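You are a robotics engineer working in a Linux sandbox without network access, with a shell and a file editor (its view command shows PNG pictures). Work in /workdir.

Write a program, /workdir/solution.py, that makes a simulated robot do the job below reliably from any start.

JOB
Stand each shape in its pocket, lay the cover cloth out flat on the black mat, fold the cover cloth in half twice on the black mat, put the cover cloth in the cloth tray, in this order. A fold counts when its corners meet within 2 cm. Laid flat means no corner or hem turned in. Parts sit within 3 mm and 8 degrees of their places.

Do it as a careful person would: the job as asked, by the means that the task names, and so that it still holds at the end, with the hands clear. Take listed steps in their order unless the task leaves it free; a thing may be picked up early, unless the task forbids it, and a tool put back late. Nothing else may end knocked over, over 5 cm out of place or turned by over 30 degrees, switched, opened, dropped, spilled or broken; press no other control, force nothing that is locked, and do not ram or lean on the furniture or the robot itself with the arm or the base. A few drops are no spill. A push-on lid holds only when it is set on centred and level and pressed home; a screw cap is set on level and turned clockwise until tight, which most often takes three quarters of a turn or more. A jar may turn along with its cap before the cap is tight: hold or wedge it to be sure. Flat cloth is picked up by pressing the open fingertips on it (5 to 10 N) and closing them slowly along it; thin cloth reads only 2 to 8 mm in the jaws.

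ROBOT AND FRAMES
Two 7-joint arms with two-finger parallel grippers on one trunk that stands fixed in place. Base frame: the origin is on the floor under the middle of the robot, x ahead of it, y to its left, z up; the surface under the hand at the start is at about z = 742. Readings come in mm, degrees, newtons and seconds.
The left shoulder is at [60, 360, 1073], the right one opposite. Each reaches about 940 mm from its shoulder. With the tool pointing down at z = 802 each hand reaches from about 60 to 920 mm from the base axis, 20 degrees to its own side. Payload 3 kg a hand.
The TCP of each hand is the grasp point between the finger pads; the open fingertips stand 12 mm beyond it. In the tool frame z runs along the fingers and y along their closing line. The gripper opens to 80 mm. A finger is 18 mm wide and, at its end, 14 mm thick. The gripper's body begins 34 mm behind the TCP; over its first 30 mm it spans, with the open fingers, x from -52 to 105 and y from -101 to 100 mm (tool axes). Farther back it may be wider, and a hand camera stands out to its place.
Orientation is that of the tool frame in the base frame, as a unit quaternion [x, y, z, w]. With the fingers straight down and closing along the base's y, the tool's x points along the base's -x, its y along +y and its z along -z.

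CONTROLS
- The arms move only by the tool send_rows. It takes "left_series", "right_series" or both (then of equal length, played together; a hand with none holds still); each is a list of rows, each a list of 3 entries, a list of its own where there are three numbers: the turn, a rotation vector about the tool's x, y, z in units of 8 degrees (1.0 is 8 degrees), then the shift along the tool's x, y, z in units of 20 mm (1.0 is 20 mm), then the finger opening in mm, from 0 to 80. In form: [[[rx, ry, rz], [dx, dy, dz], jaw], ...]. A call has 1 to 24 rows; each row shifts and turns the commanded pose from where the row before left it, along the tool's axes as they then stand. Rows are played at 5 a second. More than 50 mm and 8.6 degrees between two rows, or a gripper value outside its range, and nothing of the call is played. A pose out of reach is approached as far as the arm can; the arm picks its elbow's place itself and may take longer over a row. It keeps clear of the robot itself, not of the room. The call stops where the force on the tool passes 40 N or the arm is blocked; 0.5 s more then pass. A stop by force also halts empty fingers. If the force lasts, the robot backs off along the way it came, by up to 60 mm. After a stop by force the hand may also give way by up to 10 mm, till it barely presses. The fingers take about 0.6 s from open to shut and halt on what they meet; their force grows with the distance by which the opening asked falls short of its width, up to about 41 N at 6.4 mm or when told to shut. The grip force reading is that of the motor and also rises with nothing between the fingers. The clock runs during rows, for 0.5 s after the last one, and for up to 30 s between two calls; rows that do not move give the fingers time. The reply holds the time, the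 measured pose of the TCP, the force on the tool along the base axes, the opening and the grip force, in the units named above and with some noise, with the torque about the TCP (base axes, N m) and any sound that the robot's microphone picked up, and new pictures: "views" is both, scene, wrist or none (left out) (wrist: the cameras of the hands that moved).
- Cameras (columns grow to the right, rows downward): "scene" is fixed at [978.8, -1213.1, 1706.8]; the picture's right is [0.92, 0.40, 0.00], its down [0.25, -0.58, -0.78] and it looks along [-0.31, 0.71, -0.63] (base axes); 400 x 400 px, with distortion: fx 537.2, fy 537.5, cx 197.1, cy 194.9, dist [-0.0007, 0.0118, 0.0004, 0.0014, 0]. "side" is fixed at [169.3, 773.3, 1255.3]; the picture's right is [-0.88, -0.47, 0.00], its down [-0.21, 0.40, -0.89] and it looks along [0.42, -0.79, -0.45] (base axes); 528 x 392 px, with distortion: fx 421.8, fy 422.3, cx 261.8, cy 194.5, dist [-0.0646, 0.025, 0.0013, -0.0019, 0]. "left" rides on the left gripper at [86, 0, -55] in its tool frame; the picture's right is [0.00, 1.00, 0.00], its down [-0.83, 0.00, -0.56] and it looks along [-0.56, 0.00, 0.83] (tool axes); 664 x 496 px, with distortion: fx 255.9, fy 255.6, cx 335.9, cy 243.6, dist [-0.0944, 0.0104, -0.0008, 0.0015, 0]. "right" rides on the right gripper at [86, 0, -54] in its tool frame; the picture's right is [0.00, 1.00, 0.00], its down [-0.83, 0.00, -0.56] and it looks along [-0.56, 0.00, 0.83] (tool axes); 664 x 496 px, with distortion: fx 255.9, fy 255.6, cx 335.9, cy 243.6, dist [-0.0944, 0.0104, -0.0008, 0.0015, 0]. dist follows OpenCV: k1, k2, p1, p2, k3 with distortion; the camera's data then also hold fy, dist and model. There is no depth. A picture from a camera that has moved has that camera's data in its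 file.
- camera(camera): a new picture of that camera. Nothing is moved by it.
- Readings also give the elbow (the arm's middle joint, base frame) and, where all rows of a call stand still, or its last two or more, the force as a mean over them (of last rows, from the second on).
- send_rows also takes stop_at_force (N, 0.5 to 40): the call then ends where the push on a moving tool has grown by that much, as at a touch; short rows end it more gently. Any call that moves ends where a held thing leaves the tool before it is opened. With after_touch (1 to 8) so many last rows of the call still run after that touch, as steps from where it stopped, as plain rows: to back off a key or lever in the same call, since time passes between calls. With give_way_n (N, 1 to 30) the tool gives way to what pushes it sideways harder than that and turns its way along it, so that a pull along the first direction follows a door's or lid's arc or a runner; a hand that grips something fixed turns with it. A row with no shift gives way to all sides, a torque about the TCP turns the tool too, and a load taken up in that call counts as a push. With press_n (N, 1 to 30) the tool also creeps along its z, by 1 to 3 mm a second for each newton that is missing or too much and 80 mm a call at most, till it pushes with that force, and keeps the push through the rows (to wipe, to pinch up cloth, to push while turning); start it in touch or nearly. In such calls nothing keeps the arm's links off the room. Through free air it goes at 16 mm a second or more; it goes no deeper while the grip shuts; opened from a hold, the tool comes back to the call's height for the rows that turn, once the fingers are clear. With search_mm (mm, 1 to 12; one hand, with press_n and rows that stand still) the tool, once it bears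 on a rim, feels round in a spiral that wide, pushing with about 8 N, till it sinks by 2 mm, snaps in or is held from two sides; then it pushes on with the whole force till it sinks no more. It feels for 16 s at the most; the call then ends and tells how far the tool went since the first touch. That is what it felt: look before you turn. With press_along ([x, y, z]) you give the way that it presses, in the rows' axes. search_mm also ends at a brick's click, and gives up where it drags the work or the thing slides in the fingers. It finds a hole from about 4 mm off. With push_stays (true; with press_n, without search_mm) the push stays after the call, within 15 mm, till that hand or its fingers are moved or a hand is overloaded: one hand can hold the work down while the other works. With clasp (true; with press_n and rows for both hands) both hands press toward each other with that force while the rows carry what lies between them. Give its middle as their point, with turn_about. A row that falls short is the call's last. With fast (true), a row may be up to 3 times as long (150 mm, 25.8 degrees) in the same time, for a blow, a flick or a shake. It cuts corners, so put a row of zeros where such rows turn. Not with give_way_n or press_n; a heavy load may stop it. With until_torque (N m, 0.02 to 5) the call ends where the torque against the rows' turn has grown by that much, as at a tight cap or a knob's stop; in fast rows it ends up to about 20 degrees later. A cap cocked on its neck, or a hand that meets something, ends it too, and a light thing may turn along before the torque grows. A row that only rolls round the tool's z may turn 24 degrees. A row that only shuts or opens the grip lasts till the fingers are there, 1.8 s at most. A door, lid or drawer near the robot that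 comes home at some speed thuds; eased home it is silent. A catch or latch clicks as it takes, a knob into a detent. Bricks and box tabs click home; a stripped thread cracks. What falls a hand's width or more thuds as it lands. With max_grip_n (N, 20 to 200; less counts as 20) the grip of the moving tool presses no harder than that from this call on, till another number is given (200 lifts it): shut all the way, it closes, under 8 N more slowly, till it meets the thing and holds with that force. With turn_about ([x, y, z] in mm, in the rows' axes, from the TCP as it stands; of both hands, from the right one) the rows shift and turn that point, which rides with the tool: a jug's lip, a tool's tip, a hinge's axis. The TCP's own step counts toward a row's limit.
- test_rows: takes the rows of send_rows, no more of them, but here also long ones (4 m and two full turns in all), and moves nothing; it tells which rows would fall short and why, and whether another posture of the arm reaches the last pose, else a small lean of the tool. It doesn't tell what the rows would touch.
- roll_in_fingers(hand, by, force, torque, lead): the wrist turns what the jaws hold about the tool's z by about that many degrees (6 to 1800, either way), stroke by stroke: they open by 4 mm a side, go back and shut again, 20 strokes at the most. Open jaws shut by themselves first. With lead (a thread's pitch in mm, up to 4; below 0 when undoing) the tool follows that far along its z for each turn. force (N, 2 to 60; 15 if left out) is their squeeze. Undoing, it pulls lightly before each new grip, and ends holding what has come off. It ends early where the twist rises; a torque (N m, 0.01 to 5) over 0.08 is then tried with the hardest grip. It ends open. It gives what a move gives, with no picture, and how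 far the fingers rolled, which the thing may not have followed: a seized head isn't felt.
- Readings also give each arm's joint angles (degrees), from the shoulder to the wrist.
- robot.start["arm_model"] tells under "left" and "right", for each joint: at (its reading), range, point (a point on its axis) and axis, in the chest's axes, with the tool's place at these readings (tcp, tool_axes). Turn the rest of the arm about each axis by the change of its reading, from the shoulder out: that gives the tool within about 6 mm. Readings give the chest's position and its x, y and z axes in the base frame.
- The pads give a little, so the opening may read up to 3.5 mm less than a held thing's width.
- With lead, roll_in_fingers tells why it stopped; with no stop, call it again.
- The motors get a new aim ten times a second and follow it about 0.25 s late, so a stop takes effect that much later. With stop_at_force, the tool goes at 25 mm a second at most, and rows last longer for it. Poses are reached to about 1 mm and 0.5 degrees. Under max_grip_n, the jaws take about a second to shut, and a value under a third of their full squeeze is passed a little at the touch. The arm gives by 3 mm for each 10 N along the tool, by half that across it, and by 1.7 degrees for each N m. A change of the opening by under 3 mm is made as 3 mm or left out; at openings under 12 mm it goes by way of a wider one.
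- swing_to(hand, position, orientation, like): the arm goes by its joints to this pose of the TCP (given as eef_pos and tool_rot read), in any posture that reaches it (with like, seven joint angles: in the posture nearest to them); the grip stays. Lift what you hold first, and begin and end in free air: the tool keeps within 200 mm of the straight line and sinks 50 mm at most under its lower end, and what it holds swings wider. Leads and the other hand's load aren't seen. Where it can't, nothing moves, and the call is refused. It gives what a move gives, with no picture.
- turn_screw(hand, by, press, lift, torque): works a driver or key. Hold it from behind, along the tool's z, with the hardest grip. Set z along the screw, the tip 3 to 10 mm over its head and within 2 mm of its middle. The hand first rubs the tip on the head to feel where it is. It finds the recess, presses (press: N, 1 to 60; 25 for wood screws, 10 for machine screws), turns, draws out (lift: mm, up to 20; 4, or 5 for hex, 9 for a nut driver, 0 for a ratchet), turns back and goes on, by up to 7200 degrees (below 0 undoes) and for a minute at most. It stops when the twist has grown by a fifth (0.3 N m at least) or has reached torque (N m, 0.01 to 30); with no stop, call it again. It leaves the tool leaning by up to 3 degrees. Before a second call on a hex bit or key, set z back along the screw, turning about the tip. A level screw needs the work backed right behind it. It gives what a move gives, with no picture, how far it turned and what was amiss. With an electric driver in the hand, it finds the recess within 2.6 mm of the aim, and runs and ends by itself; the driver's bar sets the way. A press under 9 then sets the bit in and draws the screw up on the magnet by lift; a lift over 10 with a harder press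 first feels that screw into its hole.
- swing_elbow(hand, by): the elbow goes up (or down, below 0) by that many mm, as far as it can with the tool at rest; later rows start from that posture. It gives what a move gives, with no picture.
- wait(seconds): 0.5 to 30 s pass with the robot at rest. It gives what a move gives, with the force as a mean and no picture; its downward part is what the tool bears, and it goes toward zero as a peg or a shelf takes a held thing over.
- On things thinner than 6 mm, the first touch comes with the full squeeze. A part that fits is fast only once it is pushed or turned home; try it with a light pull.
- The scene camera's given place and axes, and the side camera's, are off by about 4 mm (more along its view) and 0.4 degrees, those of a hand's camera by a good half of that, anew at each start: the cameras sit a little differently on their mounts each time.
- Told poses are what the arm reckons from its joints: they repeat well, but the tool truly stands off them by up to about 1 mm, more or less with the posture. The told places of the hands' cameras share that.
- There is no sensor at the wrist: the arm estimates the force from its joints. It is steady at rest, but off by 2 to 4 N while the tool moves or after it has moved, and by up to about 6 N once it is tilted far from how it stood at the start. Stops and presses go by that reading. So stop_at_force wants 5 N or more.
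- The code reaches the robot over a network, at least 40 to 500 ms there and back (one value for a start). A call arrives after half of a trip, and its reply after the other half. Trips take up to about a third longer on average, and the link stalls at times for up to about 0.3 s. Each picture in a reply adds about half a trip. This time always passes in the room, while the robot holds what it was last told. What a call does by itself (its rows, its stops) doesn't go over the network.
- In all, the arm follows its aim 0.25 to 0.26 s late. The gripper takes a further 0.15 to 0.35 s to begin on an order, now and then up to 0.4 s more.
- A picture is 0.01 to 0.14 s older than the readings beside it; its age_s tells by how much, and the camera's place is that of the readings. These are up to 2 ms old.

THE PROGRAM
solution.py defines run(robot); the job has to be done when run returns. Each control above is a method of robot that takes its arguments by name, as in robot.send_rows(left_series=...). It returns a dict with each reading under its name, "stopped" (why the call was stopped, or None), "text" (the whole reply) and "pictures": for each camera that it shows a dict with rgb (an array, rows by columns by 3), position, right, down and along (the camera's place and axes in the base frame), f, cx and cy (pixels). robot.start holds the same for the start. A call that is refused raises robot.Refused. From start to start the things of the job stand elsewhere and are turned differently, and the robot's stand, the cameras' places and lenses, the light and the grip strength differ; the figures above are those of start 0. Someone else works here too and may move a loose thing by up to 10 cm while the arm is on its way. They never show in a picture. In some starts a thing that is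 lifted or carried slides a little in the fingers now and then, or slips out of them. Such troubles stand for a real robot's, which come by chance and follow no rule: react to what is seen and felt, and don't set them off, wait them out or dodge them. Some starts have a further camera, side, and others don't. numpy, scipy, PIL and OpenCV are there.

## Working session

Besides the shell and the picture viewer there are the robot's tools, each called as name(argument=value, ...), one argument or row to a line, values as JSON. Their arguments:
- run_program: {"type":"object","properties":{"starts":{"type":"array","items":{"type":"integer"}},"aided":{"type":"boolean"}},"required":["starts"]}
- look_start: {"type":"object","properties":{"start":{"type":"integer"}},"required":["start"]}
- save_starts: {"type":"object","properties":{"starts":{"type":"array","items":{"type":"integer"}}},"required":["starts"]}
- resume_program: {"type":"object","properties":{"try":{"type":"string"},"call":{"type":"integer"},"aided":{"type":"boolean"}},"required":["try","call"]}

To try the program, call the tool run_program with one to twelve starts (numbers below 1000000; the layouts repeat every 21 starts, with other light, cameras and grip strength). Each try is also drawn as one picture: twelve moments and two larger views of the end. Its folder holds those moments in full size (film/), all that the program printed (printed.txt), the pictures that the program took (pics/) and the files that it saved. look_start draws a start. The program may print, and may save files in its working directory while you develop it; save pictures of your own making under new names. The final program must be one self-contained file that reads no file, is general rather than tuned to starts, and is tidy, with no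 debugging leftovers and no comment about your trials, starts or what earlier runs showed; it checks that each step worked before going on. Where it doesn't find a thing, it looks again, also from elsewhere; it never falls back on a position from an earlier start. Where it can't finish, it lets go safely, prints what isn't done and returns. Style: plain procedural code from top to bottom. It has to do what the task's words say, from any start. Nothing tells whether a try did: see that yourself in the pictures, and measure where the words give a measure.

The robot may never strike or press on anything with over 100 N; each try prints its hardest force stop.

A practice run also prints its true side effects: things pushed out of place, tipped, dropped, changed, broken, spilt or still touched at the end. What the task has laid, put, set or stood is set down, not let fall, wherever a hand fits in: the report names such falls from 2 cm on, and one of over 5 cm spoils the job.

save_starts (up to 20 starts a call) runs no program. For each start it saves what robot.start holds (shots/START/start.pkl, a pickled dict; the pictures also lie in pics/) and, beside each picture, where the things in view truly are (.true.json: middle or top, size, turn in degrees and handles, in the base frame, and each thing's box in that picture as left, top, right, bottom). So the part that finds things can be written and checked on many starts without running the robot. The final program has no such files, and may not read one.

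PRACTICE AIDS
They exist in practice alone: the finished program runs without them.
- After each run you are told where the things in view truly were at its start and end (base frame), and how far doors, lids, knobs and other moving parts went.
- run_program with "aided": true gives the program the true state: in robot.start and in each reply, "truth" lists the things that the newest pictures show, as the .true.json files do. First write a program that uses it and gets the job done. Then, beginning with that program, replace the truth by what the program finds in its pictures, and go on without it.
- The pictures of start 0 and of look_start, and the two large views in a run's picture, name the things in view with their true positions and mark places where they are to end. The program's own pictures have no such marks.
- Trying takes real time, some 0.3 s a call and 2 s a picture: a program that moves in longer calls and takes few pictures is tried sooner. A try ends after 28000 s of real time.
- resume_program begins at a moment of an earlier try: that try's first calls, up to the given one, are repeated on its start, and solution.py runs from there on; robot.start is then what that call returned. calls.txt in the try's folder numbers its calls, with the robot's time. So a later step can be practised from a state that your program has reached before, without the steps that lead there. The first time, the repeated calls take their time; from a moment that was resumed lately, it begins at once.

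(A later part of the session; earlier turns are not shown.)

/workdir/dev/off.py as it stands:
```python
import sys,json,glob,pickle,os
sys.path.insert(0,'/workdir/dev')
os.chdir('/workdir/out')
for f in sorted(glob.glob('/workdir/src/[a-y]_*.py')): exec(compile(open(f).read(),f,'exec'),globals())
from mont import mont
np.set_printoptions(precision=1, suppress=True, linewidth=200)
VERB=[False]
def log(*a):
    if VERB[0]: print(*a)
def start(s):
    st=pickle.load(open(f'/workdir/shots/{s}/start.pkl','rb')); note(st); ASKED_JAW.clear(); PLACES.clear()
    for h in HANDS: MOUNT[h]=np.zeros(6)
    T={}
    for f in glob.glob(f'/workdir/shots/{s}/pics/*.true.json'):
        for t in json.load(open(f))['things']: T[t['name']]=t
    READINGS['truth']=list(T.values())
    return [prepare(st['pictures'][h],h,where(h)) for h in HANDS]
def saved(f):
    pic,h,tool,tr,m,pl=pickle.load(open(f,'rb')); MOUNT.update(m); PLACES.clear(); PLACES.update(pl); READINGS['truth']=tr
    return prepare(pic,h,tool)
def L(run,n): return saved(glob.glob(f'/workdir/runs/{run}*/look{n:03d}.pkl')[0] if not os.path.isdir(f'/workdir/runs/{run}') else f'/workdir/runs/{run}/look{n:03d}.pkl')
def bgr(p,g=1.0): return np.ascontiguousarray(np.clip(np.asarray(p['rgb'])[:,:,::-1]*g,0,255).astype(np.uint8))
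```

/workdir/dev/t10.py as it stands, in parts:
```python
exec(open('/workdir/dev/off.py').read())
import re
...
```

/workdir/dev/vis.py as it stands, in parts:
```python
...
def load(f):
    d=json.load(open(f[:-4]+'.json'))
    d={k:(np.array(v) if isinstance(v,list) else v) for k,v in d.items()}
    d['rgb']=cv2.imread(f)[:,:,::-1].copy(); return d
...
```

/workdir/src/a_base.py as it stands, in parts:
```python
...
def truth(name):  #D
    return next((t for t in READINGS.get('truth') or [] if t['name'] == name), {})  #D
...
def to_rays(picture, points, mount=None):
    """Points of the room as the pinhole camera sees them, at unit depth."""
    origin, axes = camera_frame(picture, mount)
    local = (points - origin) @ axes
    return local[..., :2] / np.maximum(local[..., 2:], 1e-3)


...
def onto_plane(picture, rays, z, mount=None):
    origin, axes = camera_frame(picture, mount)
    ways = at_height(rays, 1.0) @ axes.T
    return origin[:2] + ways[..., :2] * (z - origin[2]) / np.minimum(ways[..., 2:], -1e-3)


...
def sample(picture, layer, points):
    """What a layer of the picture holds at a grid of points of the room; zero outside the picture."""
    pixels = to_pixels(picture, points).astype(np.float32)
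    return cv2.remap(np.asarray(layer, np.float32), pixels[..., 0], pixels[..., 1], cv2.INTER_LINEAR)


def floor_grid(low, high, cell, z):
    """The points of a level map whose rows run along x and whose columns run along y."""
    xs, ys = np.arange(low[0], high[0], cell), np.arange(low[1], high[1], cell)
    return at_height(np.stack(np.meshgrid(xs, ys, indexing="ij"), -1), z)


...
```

```bash
cd /workdir && sed -n 330,650p src/b_shapes.py; cat dev/m_fall.py
```

```text
def grip_pose(name, place, foot, grip, jaw=np.nan):
    """A grip is a closing heading on the shape, the side (90 or -90) that the camera faces, and a tilt."""
    closing, facing, tilt = grip
    spot = placed(grip_span(name, closing)[1], place)
    return tilted_pose(spot, foot + SHAPES[name]["height"] - GRIP_DEPTH, place[2] + closing + facing, tilt, jaw)


def hand_merit(name, target, width):
    """Mostly the room that the fingers have, less for a wrist turned far, a tilt or an arm folded tight."""
    twist = abs(target[3] - easy_yaw("left", target))
    spare = spare_reach("left", shifted(target, z=CARRY_Z))
    if twist > 145 or not 5 < spare < 507:
        return -np.inf
    obstacles = obstacles_for(name)
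    if gap_between(obstacles[0], target[:2] + CIRCLE) < 0:
        del obstacles[0]
    parts = [rectangle(10, 8) + [0, side * (width / 2 + 8)] for side in (-1, 1)]
    if target[4:6] @ toward(target[3]) > 5:
        parts.append(rectangle(45, 60) - [75, 0])
    room = min([gap_between(placed(part, target[[0, 1, 3]]), outline) for part in parts for outline in obstacles] + [12])
    return room - twist / 60 - norm(target[4:6]) / 4 - max(0, spare - 482) / 2


def grip_merit(name, place, grip):
    return hand_merit(name, grip_pose(name, place, TABLE_Z, grip), grip_span(name, grip[0])[0])


def like_grips(name, grip):
    """The grips that hold the shape just as the given one does."""
    return [(grip[0] + turn, *grip[1:]) for turn in range(0, 360, SHAPES[name]["period"])]


def plan_transfer(name, goal=None):
    """The merit of the best way to move a standing shape, with its grips at the start and at the goal."""
    plans = []
    for like in itertools.product(SHAPES[name]["grips"], (90, -90), (0, 25)):
        first, take = max((grip_merit(name, PLACES[name]["place"], grip), grip) for grip in like_grips(name, like))
        second, leave = first, None
        if goal is not None and like[2] == 0:
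            second, leave = max((grip_merit(name, goal, grip), grip) for grip in like_grips(name, like))
        elif like[2] and spare_reach("left", pose(PLACES[name]["place"], CARRY_Z)) < 482:
            continue
        plans.append((min(first, second + 3) + 0.2 * (first + second), take, leave))
    return max(plans, key=lambda plan: plan[0])


def holds_shape(name, grip):
    return -5 < opening("left") - grip_span(name, grip[0])[0] < 3


def look_closely(robot, name, target):
    """Reads a shape's place anew from above the given pose. Tells whether it still rests as it was thought to."""
    before = PLACES[name]
    travel(robot, "left", shifted(target, z=CARRY_Z, jaw=target[6]))
    shape = find_shape(look(robot, "left"), name)
    log('CLOSE', name, shape, true_shape(name))  #D
    if not shape:
        raise Trouble(f"the {name} is not where it was seen")
    period = SHAPES[name]["period"] if shape["side"] is None else 180
    shape["place"][2] = before["place"][2] + wrap(shape["place"][2] - before["place"][2], period)
    PLACES[name] = shape
    return norm(shape["place"] - before["place"]) < 15 and all(shape[key] == before[key] for key in ("side", "seated"))


def close_at(robot, target):
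    go(robot, {"left": shifted(target, z=815, jaw=target[6])})
    go(robot, {"left": target}, step=10, stop_at_force=12)
    hold_still(robot, ["left"], [0])
    if opening("left") < 12:
        raise Trouble("the fingers closed on nothing")


def let_go(robot):
    hold_still(robot, ["left"], [min(opening("left") + 8, 80)] * 2)
    go(robot, {"left": shifted(where("left"), z=CARRY_Z)})


def set_down(robot, name, target):
    """Lowers the held shape till it meets the table, lets go, and sees how it rests there."""
    travel(robot, "left", shifted(target, z=CARRY_Z))
    go(robot, {"left": shifted(target, up=28)}, step=25)
    move(robot, {"left": shifted(target, up=-10)}, step=5, stop_at_force=8)
    let_go(robot)
    look_closely(robot, name, pose(target, CARRY_Z, target[3]))


def seat_shape(robot, name, grip):
    """Carries the held shape to its pocket and lowers it to the pocket's floor, feeling for the way in if need be."""
    travel(robot, "left", shifted(grip_pose(name, pocket_place(name, PLACES["board"]), POCKET_FLOOR, grip), z=CARRY_Z))
    if not holds_shape(name, grip):
        raise Trouble(f"the {name} is not rightly in the fingers")
    target = grip_pose(name, pocket_place(name, track_board(look(robot, "left"))), POCKET_FLOOR, grip)
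    over_rim = shifted(target, up=BOARD_TOP - POCKET_FLOOR + 16)
    go(robot, {"left": [shifted(target, z=CARRY_Z - 5), over_rim]})
    move(robot, {"left": [shifted(over_rim, up=-4), shifted(target, up=-4)]}, step=5, stop_at_force=7)
    log('SEAT', name, (where('left') - target)[:6], true_shape(name))  #D
    if where("left")[2] > target[2] + 3:
        hold_still(robot, ["left"], [0] * 3, press_n=8, search_mm=4)
        log('SEARCHED', name, (where('left') - target)[:6])  #D
    if where("left")[2] > target[2] + 9:
        raise Trouble(f"the {name} does not go into its pocket")


def centre_shape(robot, name, grip):
    """Checks from above that a shape stands in its pocket, and sets it right if it stands askew there."""
    for _ in range(2):
        picture = look(robot, "left")
        pocket = pocket_place(name, track_board(picture))
        shape = find_shape(picture, name)
        if not (shape and shape["seated"]):
            raise Trouble(f"the {name} is not seen in its pocket")
        PLACES[name] = shape
        miss = shape["place"] - pocket
        miss[2] = 0 if is_round(name) else wrap(miss[2], SHAPES[name]["period"])
        log('CENTRE', name, miss, '%.2f' % shape['misfit'], 'true', true_miss(name))  #D
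        if norm(miss[:2]) < 1.8 and abs(miss[2]) < 4.5:
            break
        close_at(robot, grip_pose(name, pocket + miss, POCKET_FLOOR, grip))
        target = grip_pose(name, pocket, POCKET_FLOOR, grip)
        move(robot, {"left": [shifted(where("left"), up=2), shifted(target, up=2), target]}, stop_at_force=10)
        let_go(robot)
    CENTRED.add(name)


def transfer_shape(robot, name, keep_out=()):
    """Moves a standing shape into its pocket; or aside, if it stands in the given areas or too near the shoulder."""
    merit, take, leave = plan_transfer(name, None if keep_out else pocket_place(name, PLACES["board"]))
    log('TRANSFER', name, merit, take, leave)  #D
    if merit == -np.inf:
        raise Trouble(f"the {name} is out of reach")
    jaw = grip_span(name, take[0])[0] + float(np.clip(grip_merit(name, PLACES[name]["place"], take) + 3, 8, 14))
    if not look_closely(robot, name, grip_pose(name, PLACES[name]["place"], TABLE_Z, take, jaw)):
        return
    CENTRED.discard(name)
    start = grip_pose(name, PLACES[name]["place"], PLACES[name]["foot"], take)
    close_at(robot, start)
    if leave:
        try:
            seat_shape(robot, name, leave)
            let_go(robot)
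            centre_shape(robot, name, leave)
            return
        except Trouble:
            if ASKED_JAW["left"] > 0 or opening("left") < 12:
                raise
    spot = free_spot(name, keep_out=keep_out)
    yaw = np.clip(start[3], easy_yaw("left", spot) - 110, easy_yaw("left", spot) + 110)
    set_down(robot, name, tilted_pose(spot, TABLE_Z + SHAPES[name]["height"] - GRIP_DEPTH, yaw, take[2]))
    if leave:
        raise Trouble(f"the {name} had to be put down again")


def fallen_grip(name, turn, tilt):
    """A grip on a fallen shape: across the end that is to be its top if the camera is down, else in the middle."""
    shape = PLACES[name]
    length, width, height = np.ptp(body(name, shape["side"]), axis=0)
    yaw = shape["place"][2] + turn
    spot = shape["place"][:2] - toward(yaw) * (length / 2 - GRIP_DEPTH) * (tilt < 0)
    return tilted_pose(spot, shape["foot"] + max(height / 2, 17 + abs(tilt) / 10), yaw, tilt, (length if turn % 180 else width) + 14)


def raise_shape(robot, name, keep_out=()):
    """Tips a fallen shape upright. Without room for that, or if it is only in the way, it is laid down elsewhere."""
    options = [(turn, tilt) for turn in (0, 90, 180, 270) for tilt in (0, 25)] + ([] if keep_out else [(0, -20), (180, -20)])
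    grips = [fallen_grip(name, *option) for option in options]
    merits = [hand_merit(name, grip, grip[6] - 14) + 12 * (tilt < 0) for grip, (_, tilt) in zip(grips, options)]
    turn, tilt = options[int(np.argmax(merits))]
    log('RAISE', name, turn, tilt, np.array(merits))  #D
    if max(merits) == -np.inf:
        raise Trouble(f"the {name} is out of reach")
    if not look_closely(robot, name, fallen_grip(name, turn, tilt)):
        return
    start = fallen_grip(name, turn, tilt)
    close_at(robot, start)
    spot = free_spot(name, 40 if keep_out else 110, keep_out)
    if tilt < 0:
        set_down(robot, name, tilted_pose(spot, TABLE_Z + SHAPES[name]["height"] - GRIP_DEPTH, -70, 57))
    else:
        set_down(robot, name, tilted_pose(spot, start[2] - PLACES[name]["foot"] + TABLE_Z, -(turn % 180), tilt))


def pocket_distance(name, board):
    return norm(pocket_place(name, board)[:2] - shoulder("left")[:2])


def seated_grip(name, boards):
    """The merit of the best grip on a shape in its pocket, for all these places of the board, and that grip."""
    likes = itertools.product(SHAPES[name]["grips"], (90, -90), [0])
    return max((min(grip_merit(name, pocket_place(name, board), grip) for board in boards), grip)
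               for like in likes for grip in like_grips(name, like))


def hover_over_pocket(robot, name, grip):
    target = grip_pose(name, pocket_place(name, PLACES["board"]), POCKET_FLOOR, grip)
    travel(robot, "left", shifted(target, z=CARRY_Z, jaw=grip_span(name, grip[0])[0] + 9))


def drag_board(robot, goal):
    """Slides the board to a place, holding it by a shape that already stands in it."""
    board = PLACES["board"]
    goal = np.append(goal[:2], board[2] + wrap(goal[2] - board[2]))
    way = heading(goal - board)
    handles = []
    for name in seated_shapes():
        ahead, aside = placed(pocket_place(name, board)[:2] - board[:2], (0, 0, -way))
        merit, grip = seated_grip(name, (board, (board + goal) / 2, goal))
        slack = 30 - ahead / 5 if is_round(name) else 5 * (name in ("oval", "hexagon"))
        handles.append((merit - abs(aside) / 15 - slack, name, grip))
    merit, name, grip = max(handles, default=(-np.inf, None, None))
    log('DRAG', board, goal, merit, name, grip)  #D
    if merit == -np.inf:
        raise Trouble("the board cannot be got hold of")
    hover_over_pocket(robot, name, grip)
    start = grip_pose(name, pocket_place(name, track_board(look(robot, "left"))), POCKET_FLOOR, grip)
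    close_at(robot, shifted(start, z=BOARD_TOP + 21))
    CENTRED.discard(name)
    end = grip_pose(name, pocket_place(name, goal), POCKET_FLOOR, grip)
    move(robot, {"left": shifted(end, z=where("left")[2])}, step=8, stop_at_force=20)
    PLACES["board"] = goal + (where("left") - end)[[0, 1, 3]]
    let_go(robot)
    board, share = locate_board(look(robot, "left"))
    log('BOARD dragged', board, share, truth('shape board').get('centre'), truth('shape board').get('yaw'))  #D
    if share < 0.45 or norm((board - PLACES["board"])[:2]) > 40:
        PLACES["board unsure"] = True
        raise Trouble("the board is not where it was dragged")
    PLACES["board"] = board
    centre_shape(robot, name, grip)


def mat_overlap(outline):
    return max(0.0, 8 - gap_between(outline, mat_outline()))


def bring_board_nearer(robot, names):
    """One step toward having these shapes' pockets within reach: clears the board's way, or drags it."""
    board = PLACES["board"]
    plans = []
    for shift in itertools.product(range(-260, 1, 10), range(-60, 51, 10), (-15, 0, 15)):
        goal = board + shift
        if max(pocket_distance(name, goal) for name in names) < UPRIGHT_REACH - 15:
            swept = hull(np.vstack([placed(BOARD, board), placed(BOARD, goal)]))
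            in_way = [name for name in loose_shapes() if gap_between(footprint(name), swept) < 14]
            cost = norm(shift) + abs(shift[2]) + 30 * len(in_way)
            plans.append((cost + 10 * (mat_overlap(swept) + mat_overlap(placed(BOARD, goal))), shift, in_way, swept))
    if not plans:
        raise Trouble("the board is out of reach")
    _, shift, in_way, swept = min(plans, key=lambda plan: plan[0])
    standing = [name for name in in_way if PLACES[name]["side"] is None]
    if standing:
        transfer_shape(robot, max(standing, key=lambda name: plan_transfer(name)[0]), [swept])
    elif in_way:
        raise_shape(robot, in_way[0], [swept])
    else:
        drag_board(robot, board + shift)


def settle_board(robot):
    """Leaves the board close to where it belongs, and as far off the mat as that allows."""
    home = PLACES["board home"]
    shifts = itertools.product(range(-36, 37, 6), range(-36, 37, 6), range(-18, 19, 6))
    goal = min((home + shift for shift in shifts if norm(shift[:2]) <= 37),
               key=lambda place: mat_overlap(placed(BOARD, place)) + norm(place - home) / 8)
    for leeway in (12, 15, 20, np.inf):
        board = PLACES["board"]
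        if (norm((board - home)[:2]) < 44 and abs(wrap(board[2] - home[2])) < 24
                and mat_overlap(placed(BOARD, board)) < mat_overlap(placed(BOARD, goal)) + leeway):
            return
        drag_board(robot, goal)
    raise Trouble("the board is not back in its place")


def next_shape_step(robot):
    """Does the most pressing thing for the shapes in sight. Tells whether there was anything to do."""
    board = PLACES["board"]
    fallen = [name for name in loose_shapes() if PLACES[name]["side"] is not None]
    on_board = [name for name in fallen if gap_between(footprint(name), placed(BOARD, board)) < 0]
    waiting = [name for name in SHAPES if PLACES[name] and name not in fallen + list(CENTRED & set(seated_shapes()))]
    near = [name for name in waiting if pocket_distance(name, board) < UPRIGHT_REACH]
    unchecked = [name for name in near if PLACES[name]["seated"]]
    if on_board:
        raise_shape(robot, on_board[0], [placed(BOARD, board)])
    elif unchecked:
        _, grip = seated_grip(unchecked[0], [board])
        hover_over_pocket(robot, unchecked[0], grip)
        centre_shape(robot, unchecked[0], grip)
    elif near:
        merits = [plan_transfer(name, pocket_place(name, board))[0] - SHAPES[name]["height"] / 4 for name in near]
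        transfer_shape(robot, near[int(np.argmax(merits))])
    elif fallen:
        raise_shape(robot, fallen[0])
    elif waiting:
        bring_board_nearer(robot, waiting)
    return bool(fallen or waiting)


def stand_shapes(robot):
    """Goes on until a fresh survey shows every shape in its pocket."""
    for _ in range(16):
        try:
            survey(robot)
            if len(CENTRED & set(seated_shapes())) == len(SHAPES):
                settle_board(robot)
                return
            for _ in range(20):
                if not next_shape_step(robot):
                    break
        except Trouble as trouble:
            print("Looking again:", trouble)
            log('TROUBLE', trouble)  #D
            if ASKED_JAW.get("left") == 0 and opening("left") > 12:
                move(robot, {"left": shifted(where("left"), z=TABLE_Z)}, step=10, stop_at_force=8)
                let_go(robot)
    raise Trouble("not all shapes are in their pockets with the board in its place")


def run(robot):
    note(robot.start)
    try:
        study_mat(robot)
        survey(robot)
        # lay some shapes over on purpose
        k = int(abs(PLACES['mat'][0])) // 50 % 2
        for name in [['triangle', 'thin cylinder', 'slab', 'hexagon'], ['diamond', 'oval', 'thick cylinder', 'square']][k]:
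            try:
                p = PLACES[name]['place']; H = SHAPES[name]['height']
                side = SHAPES[name]['sides'][0]
                opts = [tilted_pose(p[:2], PLACES[name]['foot'] + H - 3, p[2] + side + t, 0, 58) for t in range(0, 360, SHAPES[name]['period'])]
                g = max(opts, key=lambda g: hand_merit(name, g, 44))
                travel(robot, 'left', shifted(g, z=850, jaw=58)); close_at(robot, g)
                spot = free_spot(name, 70)
                travel(robot, 'left', tilted_pose(spot, 850, 0, 62))
                move(robot, {'left': tilted_pose(spot, 780, 0, 62)}, step=10, stop_at_force=8)
                let_go(robot); look_closely(robot, name, pose(spot, 850, 0))
            except Trouble as e: log('LAY TROUBLE', e)
        stand_shapes(robot)
    except Exception:
        log(traceback.format_exc().replace('\n', ' | '))
    log('END')
```

```bash
cd /workdir && cat dev/base1.py; for f in e11 e16 e17; do echo "#### $f"; cat dev/$f.py; done; ls runs
```

```text
import time, pickle, json
import numpy as np
import cv2
from scipy.spatial.transform import Rotation as Rot
T0 = time.time()
LOG = open('log.txt', 'w')
def log(*a):
    print('%6.1f' % S.get('t', 0), *a, file=LOG, flush=True)
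S = {}
HANDS = ('left', 'right')
SIDE = {'left': 1.0, 'right': -1.0}
AIM = {}
DOWN = np.diag([-1.0, 1.0, -1.0])
def unit(v):
    v = np.asarray(v, float)
    return v / max(np.linalg.norm(v), 1e-9)
def wrap(a): return (a + 180.0) % 360.0 - 180.0
def heading(v): return float(np.degrees(np.arctan2(v[1], v[0])))
def toward(a): return np.array([np.cos(np.radians(a)), np.sin(np.radians(a))])
def P(xy, z, yaw=0.0, lean=(0, 0), jaw=None):
    return np.array([xy[0], xy[1], z, yaw, lean[0], lean[1], np.nan if jaw is None else jaw], float)
def lean_matrix(l): return Rot.from_rotvec([l[1], -l[0], 0], degrees=True).as_matrix()
def axes(p): return lean_matrix(p[4:6]) @ Rot.from_euler('z', p[3], degrees=True).as_matrix() @ DOWN
def note(reply):
    S.update({k: v for k, v in reply.items() if k != 'pictures'})
    return reply
def at(hand):
    R = Rot.from_quat(S[hand + '_tool_rot']).as_matrix()
    lean = unit(R[:2, 2]) * np.degrees(np.arccos(np.clip(-R[2, 2], -1, 1)))
    yaw = heading(-(lean_matrix(lean).T @ R)[:2, 0])
    pos = S[hand + '_eef_pos']
    ref = heading([pos[0] - 60, pos[1] - 360 * SIDE[hand]]) + SIDE[hand] * S[hand + '_joint angles'][6] * 1.0
    return np.array([*pos, ref + wrap(yaw - ref), *lean, AIM.get(hand, 0 if S[hand + '_grip_width'] < 12 else S[hand + '_grip_width'])])
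def glide(robot, paths, step=40.0, **kw):
    paths = {h: [at(h)] + [np.array(p) for p in (w if isinstance(w, list) else [w])] for h, w in paths.items()}
    for w in paths.values():
        for a, b in zip(w, w[1:]):
            if np.isnan(b[6]): b[6] = a[6]
    series = {h: [] for h in paths}
    for k in range(1, len(next(iter(paths.values())))):
        n = 1
        for w in paths.values():
            d = w[k] - w[k - 1]
            n = max(n, np.linalg.norm(d[:3]) / step, (abs(d[3]) ** 2 + 1.3 * np.linalg.norm(d[4:6]) ** 2) ** .5 / 7.5)
        n = int(np.ceil(n))
        for h, w in paths.items():
            pts = np.linspace(w[k - 1], w[k], n + 1)
            for a, b in zip(pts, pts[1:]):
                R = axes(a)
                series[h].append([(Rot.from_matrix(R.T @ axes(b)).as_rotvec(degrees=True) / 8).tolist(), (R.T @ (b[:3] - a[:3]) / 20).tolist(), float(np.clip(w[k][6], 0, 80))])
    n = len(next(iter(series.values())))
    for a in range(0, n, 24):
        r = note(robot.send_rows(**{h + '_series': s[a:a + 24] for h, s in series.items()}, **kw))
        if r['stopped']:
            log('   stopped:', r['stopped'][:110]); break
    for h, w in paths.items():
        AIM[h] = w[-1][6]
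        log('  mv', h[0], np.round(w[-1]).astype(int).tolist(), 'err', np.round(at(h) - w[-1], 1)[:4].tolist(), 'F', S[h + '_wrist_force'], 'w', S[h + '_grip_width'], S[h + '_grip_force'], 'wall', round(time.time() - T0))
    return r
def jaws(robot, hand, seq, **kw):
    hands = [hand] if isinstance(hand, str) else hand
    r = note(robot.send_rows(**{h + '_series': [[[0, 0, 0], [0, 0, 0], float(j)] for j in seq] for h in hands}, **kw))
    for h in hands:
        AIM[h] = seq[-1]
        log('  jaw', h[0], seq, S[h + '_eef_pos'], 'F', S[h + '_wrist_force'], 'w', S[h + '_grip_width'], S[h + '_grip_force'], r['stopped'], r['text'].split('chest axes')[1].partition('\n')[2][:200])
    return r
def snap(robot, cam):
    return note(robot.camera(camera=cam))['pictures'][cam]
def truth(name):
    for t in S.get('truth', []):
        if t['name'] == name: return t
def cl(tag=''):
    c = truth('cover cloth')
    if c: log('CLOTH', tag, [[int(v) for v in k] for k in c['own_corners']], c['lies_open'], c['top_z'], {k: v for k, v in c.items() if k not in ('name', 'own_corners', 'lies_open', 'top_z', 'centre', 'corners')}, 'out', [[int(v) for v in k] for k in c['corners']])
    return c
def yaw_for(hand, yaw, p):
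    mid = heading([p[0] - 60, p[1] - 360 * SIDE[hand]]) - 45 * SIDE[hand]
    return mid + np.clip(wrap(yaw - mid), -150, 150)
def shifted(p, d=(0, 0), z=None, dz=0):
    q = np.array(p); q[:2] += d; q[2] = (q[2] if z is None else z) + dz; q[6] = np.nan
    return q
def pinch(robot, spots, w=40, press=8, n=4, end=0):
    """spots: hand -> (xy, yaw, lean, feed)"""
    glide(robot, {h: [P(g, 820, yaw, lean, w), P(g, 759, yaw, lean, w)] for h, (g, yaw, lean, feed) in spots.items()})
    jaws(robot, list(spots), [w] * 6, press_n=press)
    paths = {}
    for h in spots:
        paths[h] = []
        for j in np.linspace(w, 14, n + 1)[1:]:
            p = shifted(at(h), np.array(spots[h][3]) * (w - j) / (w - 14)); p[6] = j
            paths[h].append(p)
    glide(robot, paths)
    jaws(robot, list(spots), [end])
    return all(S[h + '_grip_width'] > 0.8 for h in spots)
def corner(hand, k, a, inset=24, lean=(0, 0)):
    g = np.array(k[:2]) + inset * toward(a)
    return {hand: (g, yaw_for(hand, a, g), lean, 20 * toward(a))}
def overview(robot, x=630, y=-70, z=1000):
    glide(robot, {'left': P((450, 300), 1000), 'right': P((x + 40, y), z, 0, (-18, 0), 80)})
    snap(robot, 'right'); return np.array(cl('view')['own_corners'])[:, :2]
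def fold(robot, spots, ends, prof=((0.2, 60), (0.45, 110), (0.6, 80), (0.85, 12), (1, 0)), zend=763, w=40, wopen=30, out=(0, 0), pull=None):
    pinch(robot, spots, w=w)
    for h in spots: snap(robot, h)
    cl('pinched')
    if pull:
        glide(robot, {h: shifted(at(h), pull, z=790) for h in spots}, step=25)
        snap(robot, 'scene')
    ends = ends(np.array(cl('pulled')['own_corners'])[:, :2])
    paths = {}
    for h in spots:
        A = shifted(at(h), z=zend); B = P(ends[h][0], zend, ends[h][1], ends[h][2])
        paths[h] = [shifted(A + (B - A) * f, dz=z) for f, z in prof]
    glide(robot, paths, step=20)
    for h in spots: snap(robot, h)
    cl('over')
    jaws(robot, list(spots), [wopen])
    for h in spots: snap(robot, h)
    cl('open')
    glide(robot, {h: [shifted(at(h), out, dz=3), shifted(at(h), out, z=830)] for h in spots}, step=15)
    for h in spots: snap(robot, h)
#### e11
def fold1(robot, K, mat, step, fast):
    a = (K[0] + K[3]) / 2; b = (K[1] + K[2]) / 2; u = unit(b - a); h = heading(u)
    glide(robot, {'left': P(a, 900, h), 'right': P(b, 900, h + 180)})
    pinch(robot, {'left': (a + 10 * u, h, (0, 0), (0, 0)), 'right': (b - 10 * u, h + 180, (0, 0), (0, 0))})
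    gap = np.linalg.norm(at('left')[:2] - at('right')[:2]) + 2
    def both(x, z, lean=0): return {k: P((x, mat[1] + SIDE[k] * gap / 2), z, -90 * SIDE[k], (lean, 0)) for k in HANDS}
    def go(ws, **kw): glide(robot, {k: [both(*w)[k] for w in ws] for k in HANDS}, **kw)
    xe = mat[0] - 160
    go([(mat[0], 850), (xe + 150, 940)], step=20)
    robot.wait(seconds=1.5)
    snap(robot, 'right'); cl('hang')
    go([(xe + 300, 940), (xe + 125, 860), (xe, 766)], step=step, **({'fast': True} if fast else {}))
    snap(robot, 'right'); cl('down')
    jaws(robot, HANDS, [30])
    glide(robot, {k: [shifted(at(k), (-35, 0), dz=6), shifted(at(k), (-45, 0), z=850)] for k in HANDS}, step=20)
def run(robot):
    note(robot.start)
    log('CLOTH wall', time.time() % 1000)
    K = np.array(cl('start')['own_corners'])[:, :2].astype(float)
    K[1] = K[0] + K[2] - K[3]
    fold1(robot, K, (630, -70), 49.5, False)
    overview(robot, 560, -70, 920)
    log('CLOTH wall', time.time() % 1000)
#### e16
def fold1(robot, K, mat, off):
    a = (K[0] + K[3]) / 2; b = (K[1] + K[2]) / 2; u = unit(b - a); h = heading(u)
    a = a + off * toward(h + 90); b = b + off * toward(h + 90)
    glide(robot, {'left': P(a, 900, h), 'right': P(b, 900, h + 180)})
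    pinch(robot, {'left': (a + 10 * u, h, (0, 0), (0, 0)), 'right': (b - 10 * u, h + 180, (0, 0), (0, 0))})
    gap = np.linalg.norm(at('left')[:2] - at('right')[:2]) + 2
    def both(x, z, lean=0): return {k: P((x, mat[1] + SIDE[k] * gap / 2), z, -90 * SIDE[k], (lean, 0)) for k in HANDS}
    def go(ws, **kw): glide(robot, {k: [both(*w)[k] for w in ws] for k in HANDS}, **kw)
    xe = mat[0] - 160
    go([(mat[0], 850), (xe + 150, 942)], step=20)
    note(robot.wait(seconds=1.5))
    go([(xe + 298, 942), (xe + 125, 860), (xe, 766)], step=49.5)
    jaws(robot, HANDS, [30])
    glide(robot, {k: [shifted(at(k), (-35, 0), dz=6), shifted(at(k), (-45, 0), z=900)] for k in HANDS}, step=20)
def fold2(robot, K, w):
    hem = (K[0] + K[1]) / 2; y = K[:, 1].mean()
    LL, LR = (20, 0), (-2, 0)
    glide(robot, {'right': P((660, y), 900, 180, LR)})
    snap(robot, 'right')
    glide(robot, {'left': P((450, y), 900, 0, LL)})
    pinch(robot, {'left': ((hem[0] - 168, y), 0, LL, (0, 0)), 'right': ((hem[0] - 14, y), 180, LR, (0, 0))}, w=w, n=4)
    snap(robot, 'right'); cl('pinched')
    gap = at('right')[0] - at('left')[0]
    def both(y, z): return {'left': P((460, y), z, 0, LL), 'right': P((460 + gap, y), z, 180, LR)}
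    def go(ws, **kw): glide(robot, {k: [both(*w)[k] for w in ws] for k in HANDS}, **kw)
    ye = -220
    go([(y, 850), (ye + 150, 962 - w / 2)], step=20)
    note(robot.wait(seconds=1.5))
    snap(robot, 'right'); cl('hang')
    go([(ye + 298, 962 - w / 2), (ye + 125, 860), (ye, 767)], step=49.5)
    snap(robot, 'right'); cl('down')
    jaws(robot, HANDS, [30])
    glide(robot, {k: [shifted(at(k), (0, -38), dz=8), shifted(at(k), (0, -45), z=850)] for k in HANDS}, step=20)
    snap(robot, 'right')
def run(robot):
    note(robot.start)
    K = np.array(cl('once')['own_corners'])[:, :2].astype(float)
    fold2(robot, K, 55)
    overview(robot, 560, -120, 880)
#### e17
def run(robot):
    note(robot.start)
    c = cl('twice'); O = np.array(c['corners'])[:, :2]
    sp = O[np.argsort(O[:, 1])[:2]].mean(0); log('CLOTH spine', sp)
    tray = np.array([572, -492]); u = toward(-102)
    glide(robot, {'right': P(sp, 880, 0), 'left': P((560, 120), 860, -90, (0, -15), 80)})
    pinch(robot, {'right': (sp + [0, 17], 0, (0, 3), (0, 15))}, w=44, n=3)
    snap(robot, 'right'); cl('pinched')
    glide(robot, {'right': shifted(at('right'), z=805)}, step=20)
    snap(robot, 'right'); snap(robot, 'left'); cl('low')
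    glide(robot, {'right': [shifted(at('right'), (20, 20), z=900), P(tray - 220 * u, 925, -12)]}, step=20)
    note(robot.wait(seconds=1.0))
    snap(robot, 'right'); snap(robot, 'left'); cl('hang')
    glide(robot, {'right': [P(tray - 160 * u, 900, -12), P(tray - 90 * u, 895, -12), P(tray - 20 * u, 830, -12)]}, step=20)
    snap(robot, 'right'); cl('mid')
    glide(robot, {'right': [P(tray + 30 * u, 775, -12), P(tray + 55 * u, 768, -12)]}, step=20)
    snap(robot, 'right'); cl('down')
    jaws(robot, 'right', [40])
    glide(robot, {'right': [shifted(at('right'), 25 * u, dz=8), shifted(at('right'), 25 * u, z=850), P(tray + [40, 0], 880, 0, (-18, 0), 80)]}, step=20)
    snap(robot, 'right'); cl('end')
003_start2
004_start2
004_start4
004_start5
005_start5
006_start5
007_start5
008_start5
009_start5
010_start5
011_start5
012_start5
013_start5
014_start5
015_start5
016_start5
017_start5
018_start5
019_start5
020_start5
021_start5
022_start5
023_start5
024_start5
025_start5
026_start5
027_start5
028_start5
029_start5
030_start5
031_start0
031_start1
031_start10
031_start16
032_start26
032_start31
```

```bash
cd /workdir && head -c 3500 out/summ.txt; python3 -c "
import json
d=json.load(open('shots/5/pics/000_scene.true.json')) if False else None
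import glob
f=sorted(glob.glob('/workdir/shots/5/pics/*.true.json'))
print(f)
for t in json.load(open(f[-1]))['things']:
    if 'cloth' in t['name'] or 'mat' in t['name']: print(t)
"
```

```text
== start 0 ['scene', 'right', 'left', 'side'] [547.3, 204.3, 1063.9] [584.6, -224.0, 1065.7] [0.3, 0.1, 1073.0] [1.0, -0.0004, 0.0] 255.9
   shape board [741.0, 105.0, 751.0] [248.0, 124.0, 20.0] -60.0 1
   square prism [500.0, 380.0, 762.0] [28.0, 28.0, 45.0] 132.0 0
   thick cylinder [572.0, 217.0, 758.0] [40.0, 40.0, 36.0] 169.0 0
   hexagonal prism [534.0, 96.0, 761.0] [38.0, 33.0, 42.0] 65.0 0
   triangular prism [684.0, 389.0, 760.0] [38.0, 33.0, 40.0] 170.0 0
   thin cylinder [472.0, 102.0, 765.0] [24.0, 24.0, 50.0] -111.0 0
   flat slab [515.0, 281.0, 758.0] [18.0, 44.0, 36.0] -95.0 0
   diamond prism [464.0, -1.0, 762.0] [28.0, 46.0, 40.0] -75.0 0
   oval prism [473.0, 220.0, 759.0] [27.0, 44.0, 38.0] 159.0 0
   cover cloth [594.0, -132.0, 762.0] [[491.0, -52.0, 745.0], [531.0, -189.0, 743.0], [580.0, -170.0, 776.0], [683.0, -46.0, 750.0]] 0.29 814.0
   black mat [630.0, -170.0, 742.0] [436.0, 436.0] -90.0 None
   cloth tray [631.0, -571.0, 744.0] [244.0, 244.0] -85.0 None
== start 1 ['scene', 'right', 'left', 'side'] [663.4, 215.8, 1075.0] [647.6, -253.2, 987.8] [-0.2, -0.0, 1073.2] [1.0, -0.0004, 0.0] 255.9
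   shape board [876.0, 182.0, 750.0] [248.0, 124.0, 20.0] -151.0 0
   square prism [659.0, 365.0, 762.0] [28.0, 28.0, 45.0] 83.0 0
   thick cylinder [511.0, 91.0, 758.0] [40.0, 40.0, 36.0] -86.0 0
   hexagonal prism [580.0, 108.0, 761.0] [38.0, 33.0, 42.0] -123.0 0
   triangular prism [564.0, 367.0, 760.0] [38.0, 33.0, 40.0] -61.0 0
   thin cylinder [609.0, 238.0, 765.0] [24.0, 24.0, 50.0] -160.0 0
   flat slab [659.0, 160.0, 758.0] [18.0, 44.0, 36.0] -115.0 0
   diamond prism [519.0, 246.0, 760.0] [28.0, 46.0, 40.0] -91.0 0
   oval prism [666.0, 245.0, 759.0] [27.0, 44.0, 38.0] 172.0 0
   cover cloth [682.0, -222.0, 762.0] [[623.0, -106.0, 745.0], [589.0, -262.0, 743.0], [719.0, -285.0, 788.0], [757.0, -219.0, 743.0]] 0.29 807.0
   black mat [680.0, -170.0, 742.0] [436.0, 436.0] -90.0 None
   cloth tray [641.0, -596.0, 757.0] [250.0, 250.0, 35.0] -108.0 0
== start 2 ['scene', 'right', 'left', 'side'] [564.2, 307.3, 1016.5] [576.8, -230.1, 993.2] [-0.0, 0.0, 1073.0] [1.0, 0.0, 0.0] 255.9
   shape board [736.0, 241.0, 750.0] [248.0, 124.0, 20.0] 104.0 0
   square prism [538.0, 293.0, 762.0] [28.0, 28.0, 45.0] 84.0 0
   thick cylinder [577.0, 105.0, 758.0] [40.0, 40.0, 36.0] 131.0 0
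   hexagonal prism [581.0, 240.0, 761.0] [38.0, 33.0, 42.0] -102.0 0
   triangular prism [580.0, 401.0, 760.0] [38.0, 33.0, 40.0] 83.0 0
   thin cylinder [590.0, 313.0, 765.0] [24.0, 24.0, 50.0] -20.0 0
   flat slab [589.0, 178.0, 758.0] [18.0, 44.0, 36.0] -120.0 0
   diamond prism [480.0, 333.0, 760.0] [28.0, 46.0, 40.0] 120.0 0
   oval prism [517.0, 395.0, 759.0] [27.0, 44.0, 38.0] 76.0 0
   cover cloth [670.0, -238.0, 763.0] [[564.0, -150.0, 746.0], [592.0, -306.0, 743.0], [686.0, -263.0, 796.0], [719.0, -133.0, 745.0]] 0.29 807.0
   black mat [680.0, -170.0, 742.0] [436.0, 436.0] -90.0 None
   cloth tray [675.0, -579.0, 757.0] [250.0, 250.0, 35.0] -98.0 0
== start 3 ['scene', 'right', 'left', 'side'] [522.6, 264.9, 1058.2] [572.9, -177.8, 1074.3] [-0.0, -0.1, 1072.9] [1.0, 0.0, 0.0] 255.9
   shape board [800.0, 294.0, 750.0] [248.0, 124.0, 20.0] -6.0 0
   square prism [454.0, 169.0, 762.0] [28.0, 28.0, 45.0] 92.0 0
   thick cylinder [556.0, 293.0, 758.0] [40.0, 40.0, 36.0] -72.0 0
   hexagonal prism [573.0, 365.0, 761.0] [38.0, 33.0, 42.0] -162.0 0
   triangular prism [355.0, 214.0, 760.0] [38.0, 33.0, 40.0] 18.0 0
   thin cylinder [444.0, 27['/workdir/shots/5/pics/000_left.true.json', '/workdir/shots/5/pics/000_right.true.json', '/workdir/shots/5/pics/000_scene.true.json', '/workdir/shots/5/pics/000_side.true.json']
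{'name': 'cover cloth', 'centre': [652.0, -38.0, 763.0], 'corners': [[541.0, -64.0, 745.0], [782.0, -93.0, 745.0], [782.0, 24.0, 748.0], [544.0, 43.0, 750.0]], 'top_z': 809.0, 'own_corners': [[544.0, 43.0, 750.0], [596.0, -104.0, 743.0], [652.0, -55.0, 793.0], [719.0, 68.0, 743.0]], 'lies_open': 0.28, 'box': [197, 185, 291, 223]}
{'name': 'black mat', 'top': [630.0, -70.0, 742.0], 'size': [436.0, 436.0], 'yaw': -90.0}
{'name': 'cloth tray', 'top': [572.0, -492.0, 744.0], 'size': [244.0, 244.0], 'yaw': -102.0}
{'name': 'cloth tray', 'centre': [572.0, -492.0, 757.0], 'size': [250.0, 250.0, 35.0], 'yaw': -102.0, 'tilt': 0, 'foot_top_z': [740.0, 775.0], 'box': [270, 142, 360, 178]}
```

```bash
cd /workdir && cat dev/mont.py; cat > dev/t11.py <<'EOF'
exec(open('/workdir/dev/off.py').read())
ims=[]
for s in range(21):
    pics=start(s); m=np.array(truth('black mat')['top'][:2])
    g=floor_grid(m-230,m+230,1.5,746)
    p=pics[1]
    im=np.clip(sample(p,p['colour'],g)*1.8,0,255).astype(np.uint8)[:,:,::-1].copy()
    for i,k in enumerate(truth('cover cloth')['own_corners']):
        r=to_rays(p,np.array(k)); q=(onto_plane(p,r,746)-(m-230))/1.5
        cv2.circle(im,(int(q[1]),int(q[0])),4,(0,0,255) if k[2]<755 else (0,255,0),1)
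    im=im[::-1,::-1].copy(); cv2.putText(im,str(s),(5,20),0,0.6,(0,255,255),2)
    ims.append(im)
W=5
while len(ims)%W: ims.append(ims[0]*0)
cv2.imwrite('m1.png',np.vstack([np.hstack(ims[i:i+W]) for i in range(0,20,W)]))
EOF
python3 dev/t11.py
```

```text
import sys,cv2,numpy as np
def mont(ims,cols,out,scale=1.0,labels=None):
    h=max(i.shape[0] for i in ims); w=max(i.shape[1] for i in ims)
    rows=(len(ims)+cols-1)//cols
    M=np.zeros((rows*h,cols*w,3),np.uint8)
    for k,i in enumerate(ims):
        i=i.copy()
        if labels: cv2.putText(i,str(labels[k]),(5,20),0,0.7,(0,255,255),2)
        M[k//cols*h:k//cols*h+i.shape[0],k%cols*w:k%cols*w+i.shape[1]]=i
    if scale!=1: M=cv2.resize(M,None,fx=scale,fy=scale,interpolation=cv2.INTER_AREA if scale<1 else cv2.INTER_CUBIC)
    cv2.imwrite(out,M)
if __name__=='__main__':
    out=sys.argv[1]; cols=int(sys.argv[2]); sc=float(sys.argv[3])
    fs=sys.argv[4:]
    mont([cv2.imread(f) for f in fs],cols,out,sc,[f.split('/')[1] if f.startswith('shots') else f.split('/')[-1][:-4] for f in fs])
```

View /workdir/out/m1.png

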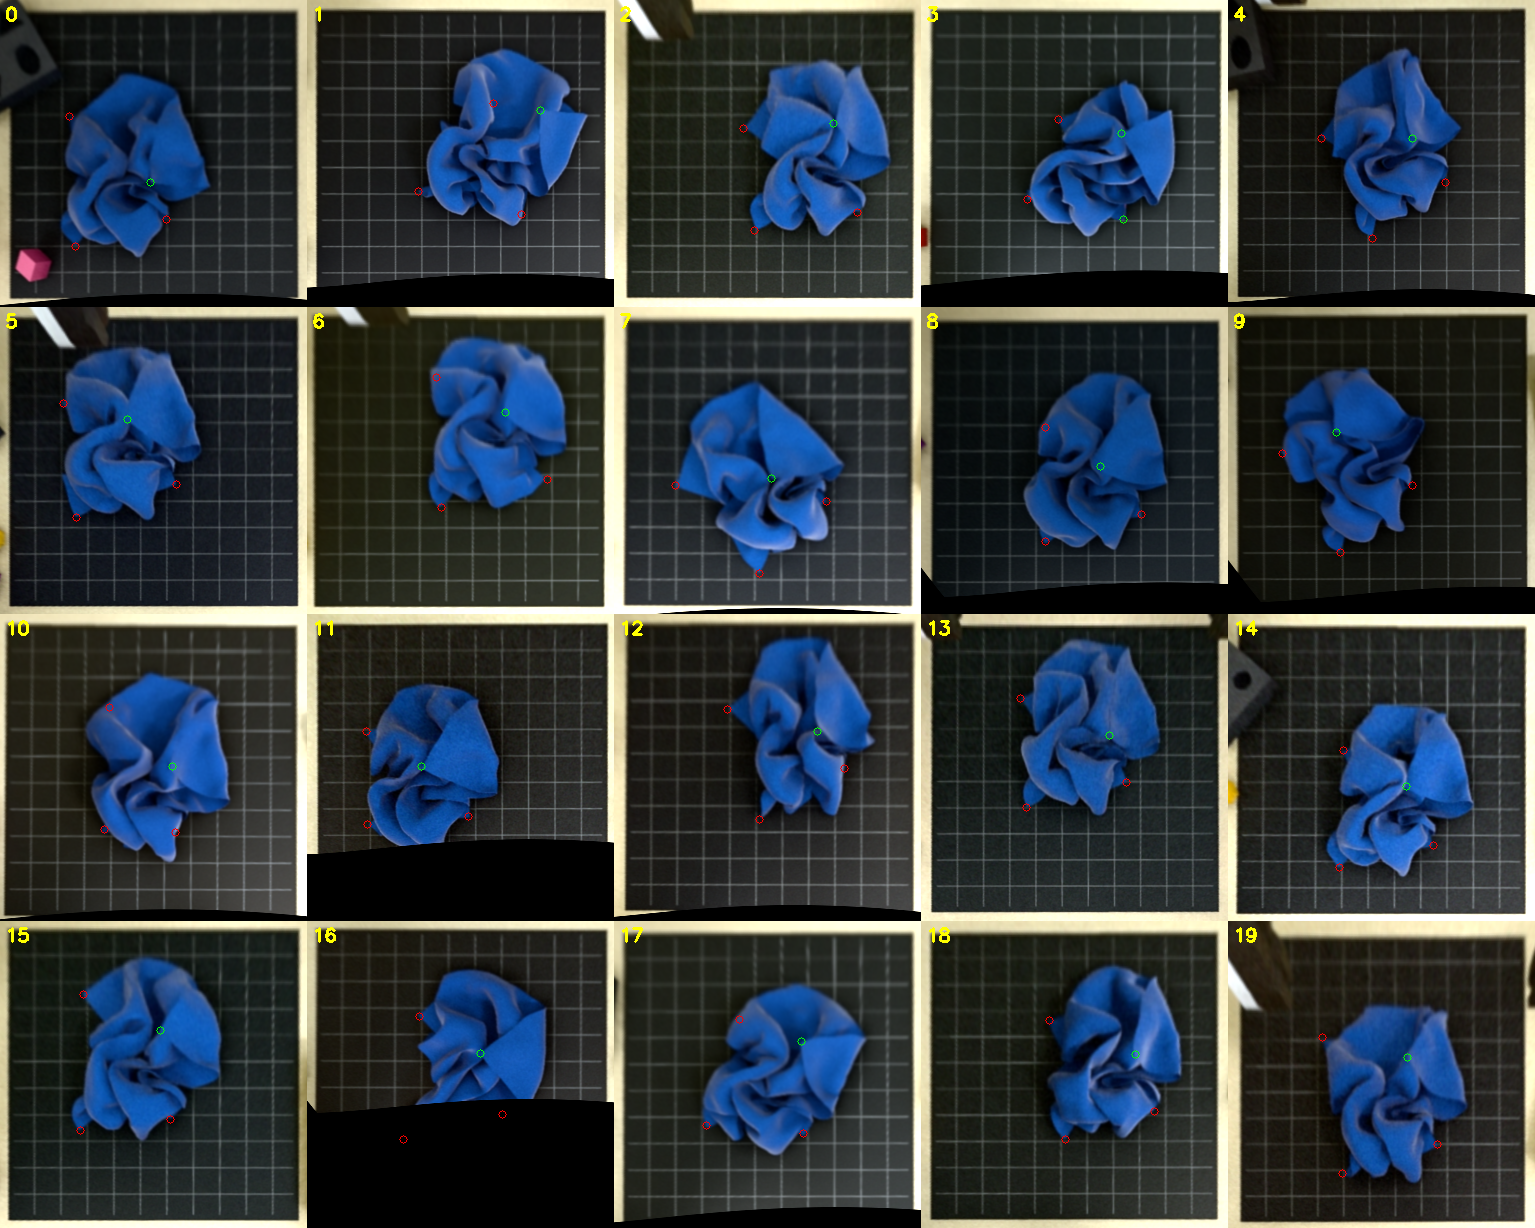

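```bash
cd /workdir && for r in 004_start2 004_start4 004_start5 005_start5 006_start5 008_start5 009_start5 010_start5 025_start5 027_start5 028_start5 030_start5; do ls runs/$r/pics/*right.png | tail -1; done > /tmp/fs; cat /tmp/fs; python3 dev/mont.py out/m1.png 4 0.7 $(cat /tmp/fs)
```

```text
runs/004_start2/pics/031_right.png
runs/004_start4/pics/033_right.png
runs/004_start5/pics/032_right.png
runs/005_start5/pics/069_right.png
runs/006_start5/pics/114_right.png
runs/008_start5/pics/086_right.png
runs/009_start5/pics/112_right.png
runs/010_start5/pics/122_right.png
runs/025_start5/pics/141_right.png
runs/027_start5/pics/159_right.png
runs/028_start5/pics/166_right.png
runs/030_start5/pics/010_right.png
```

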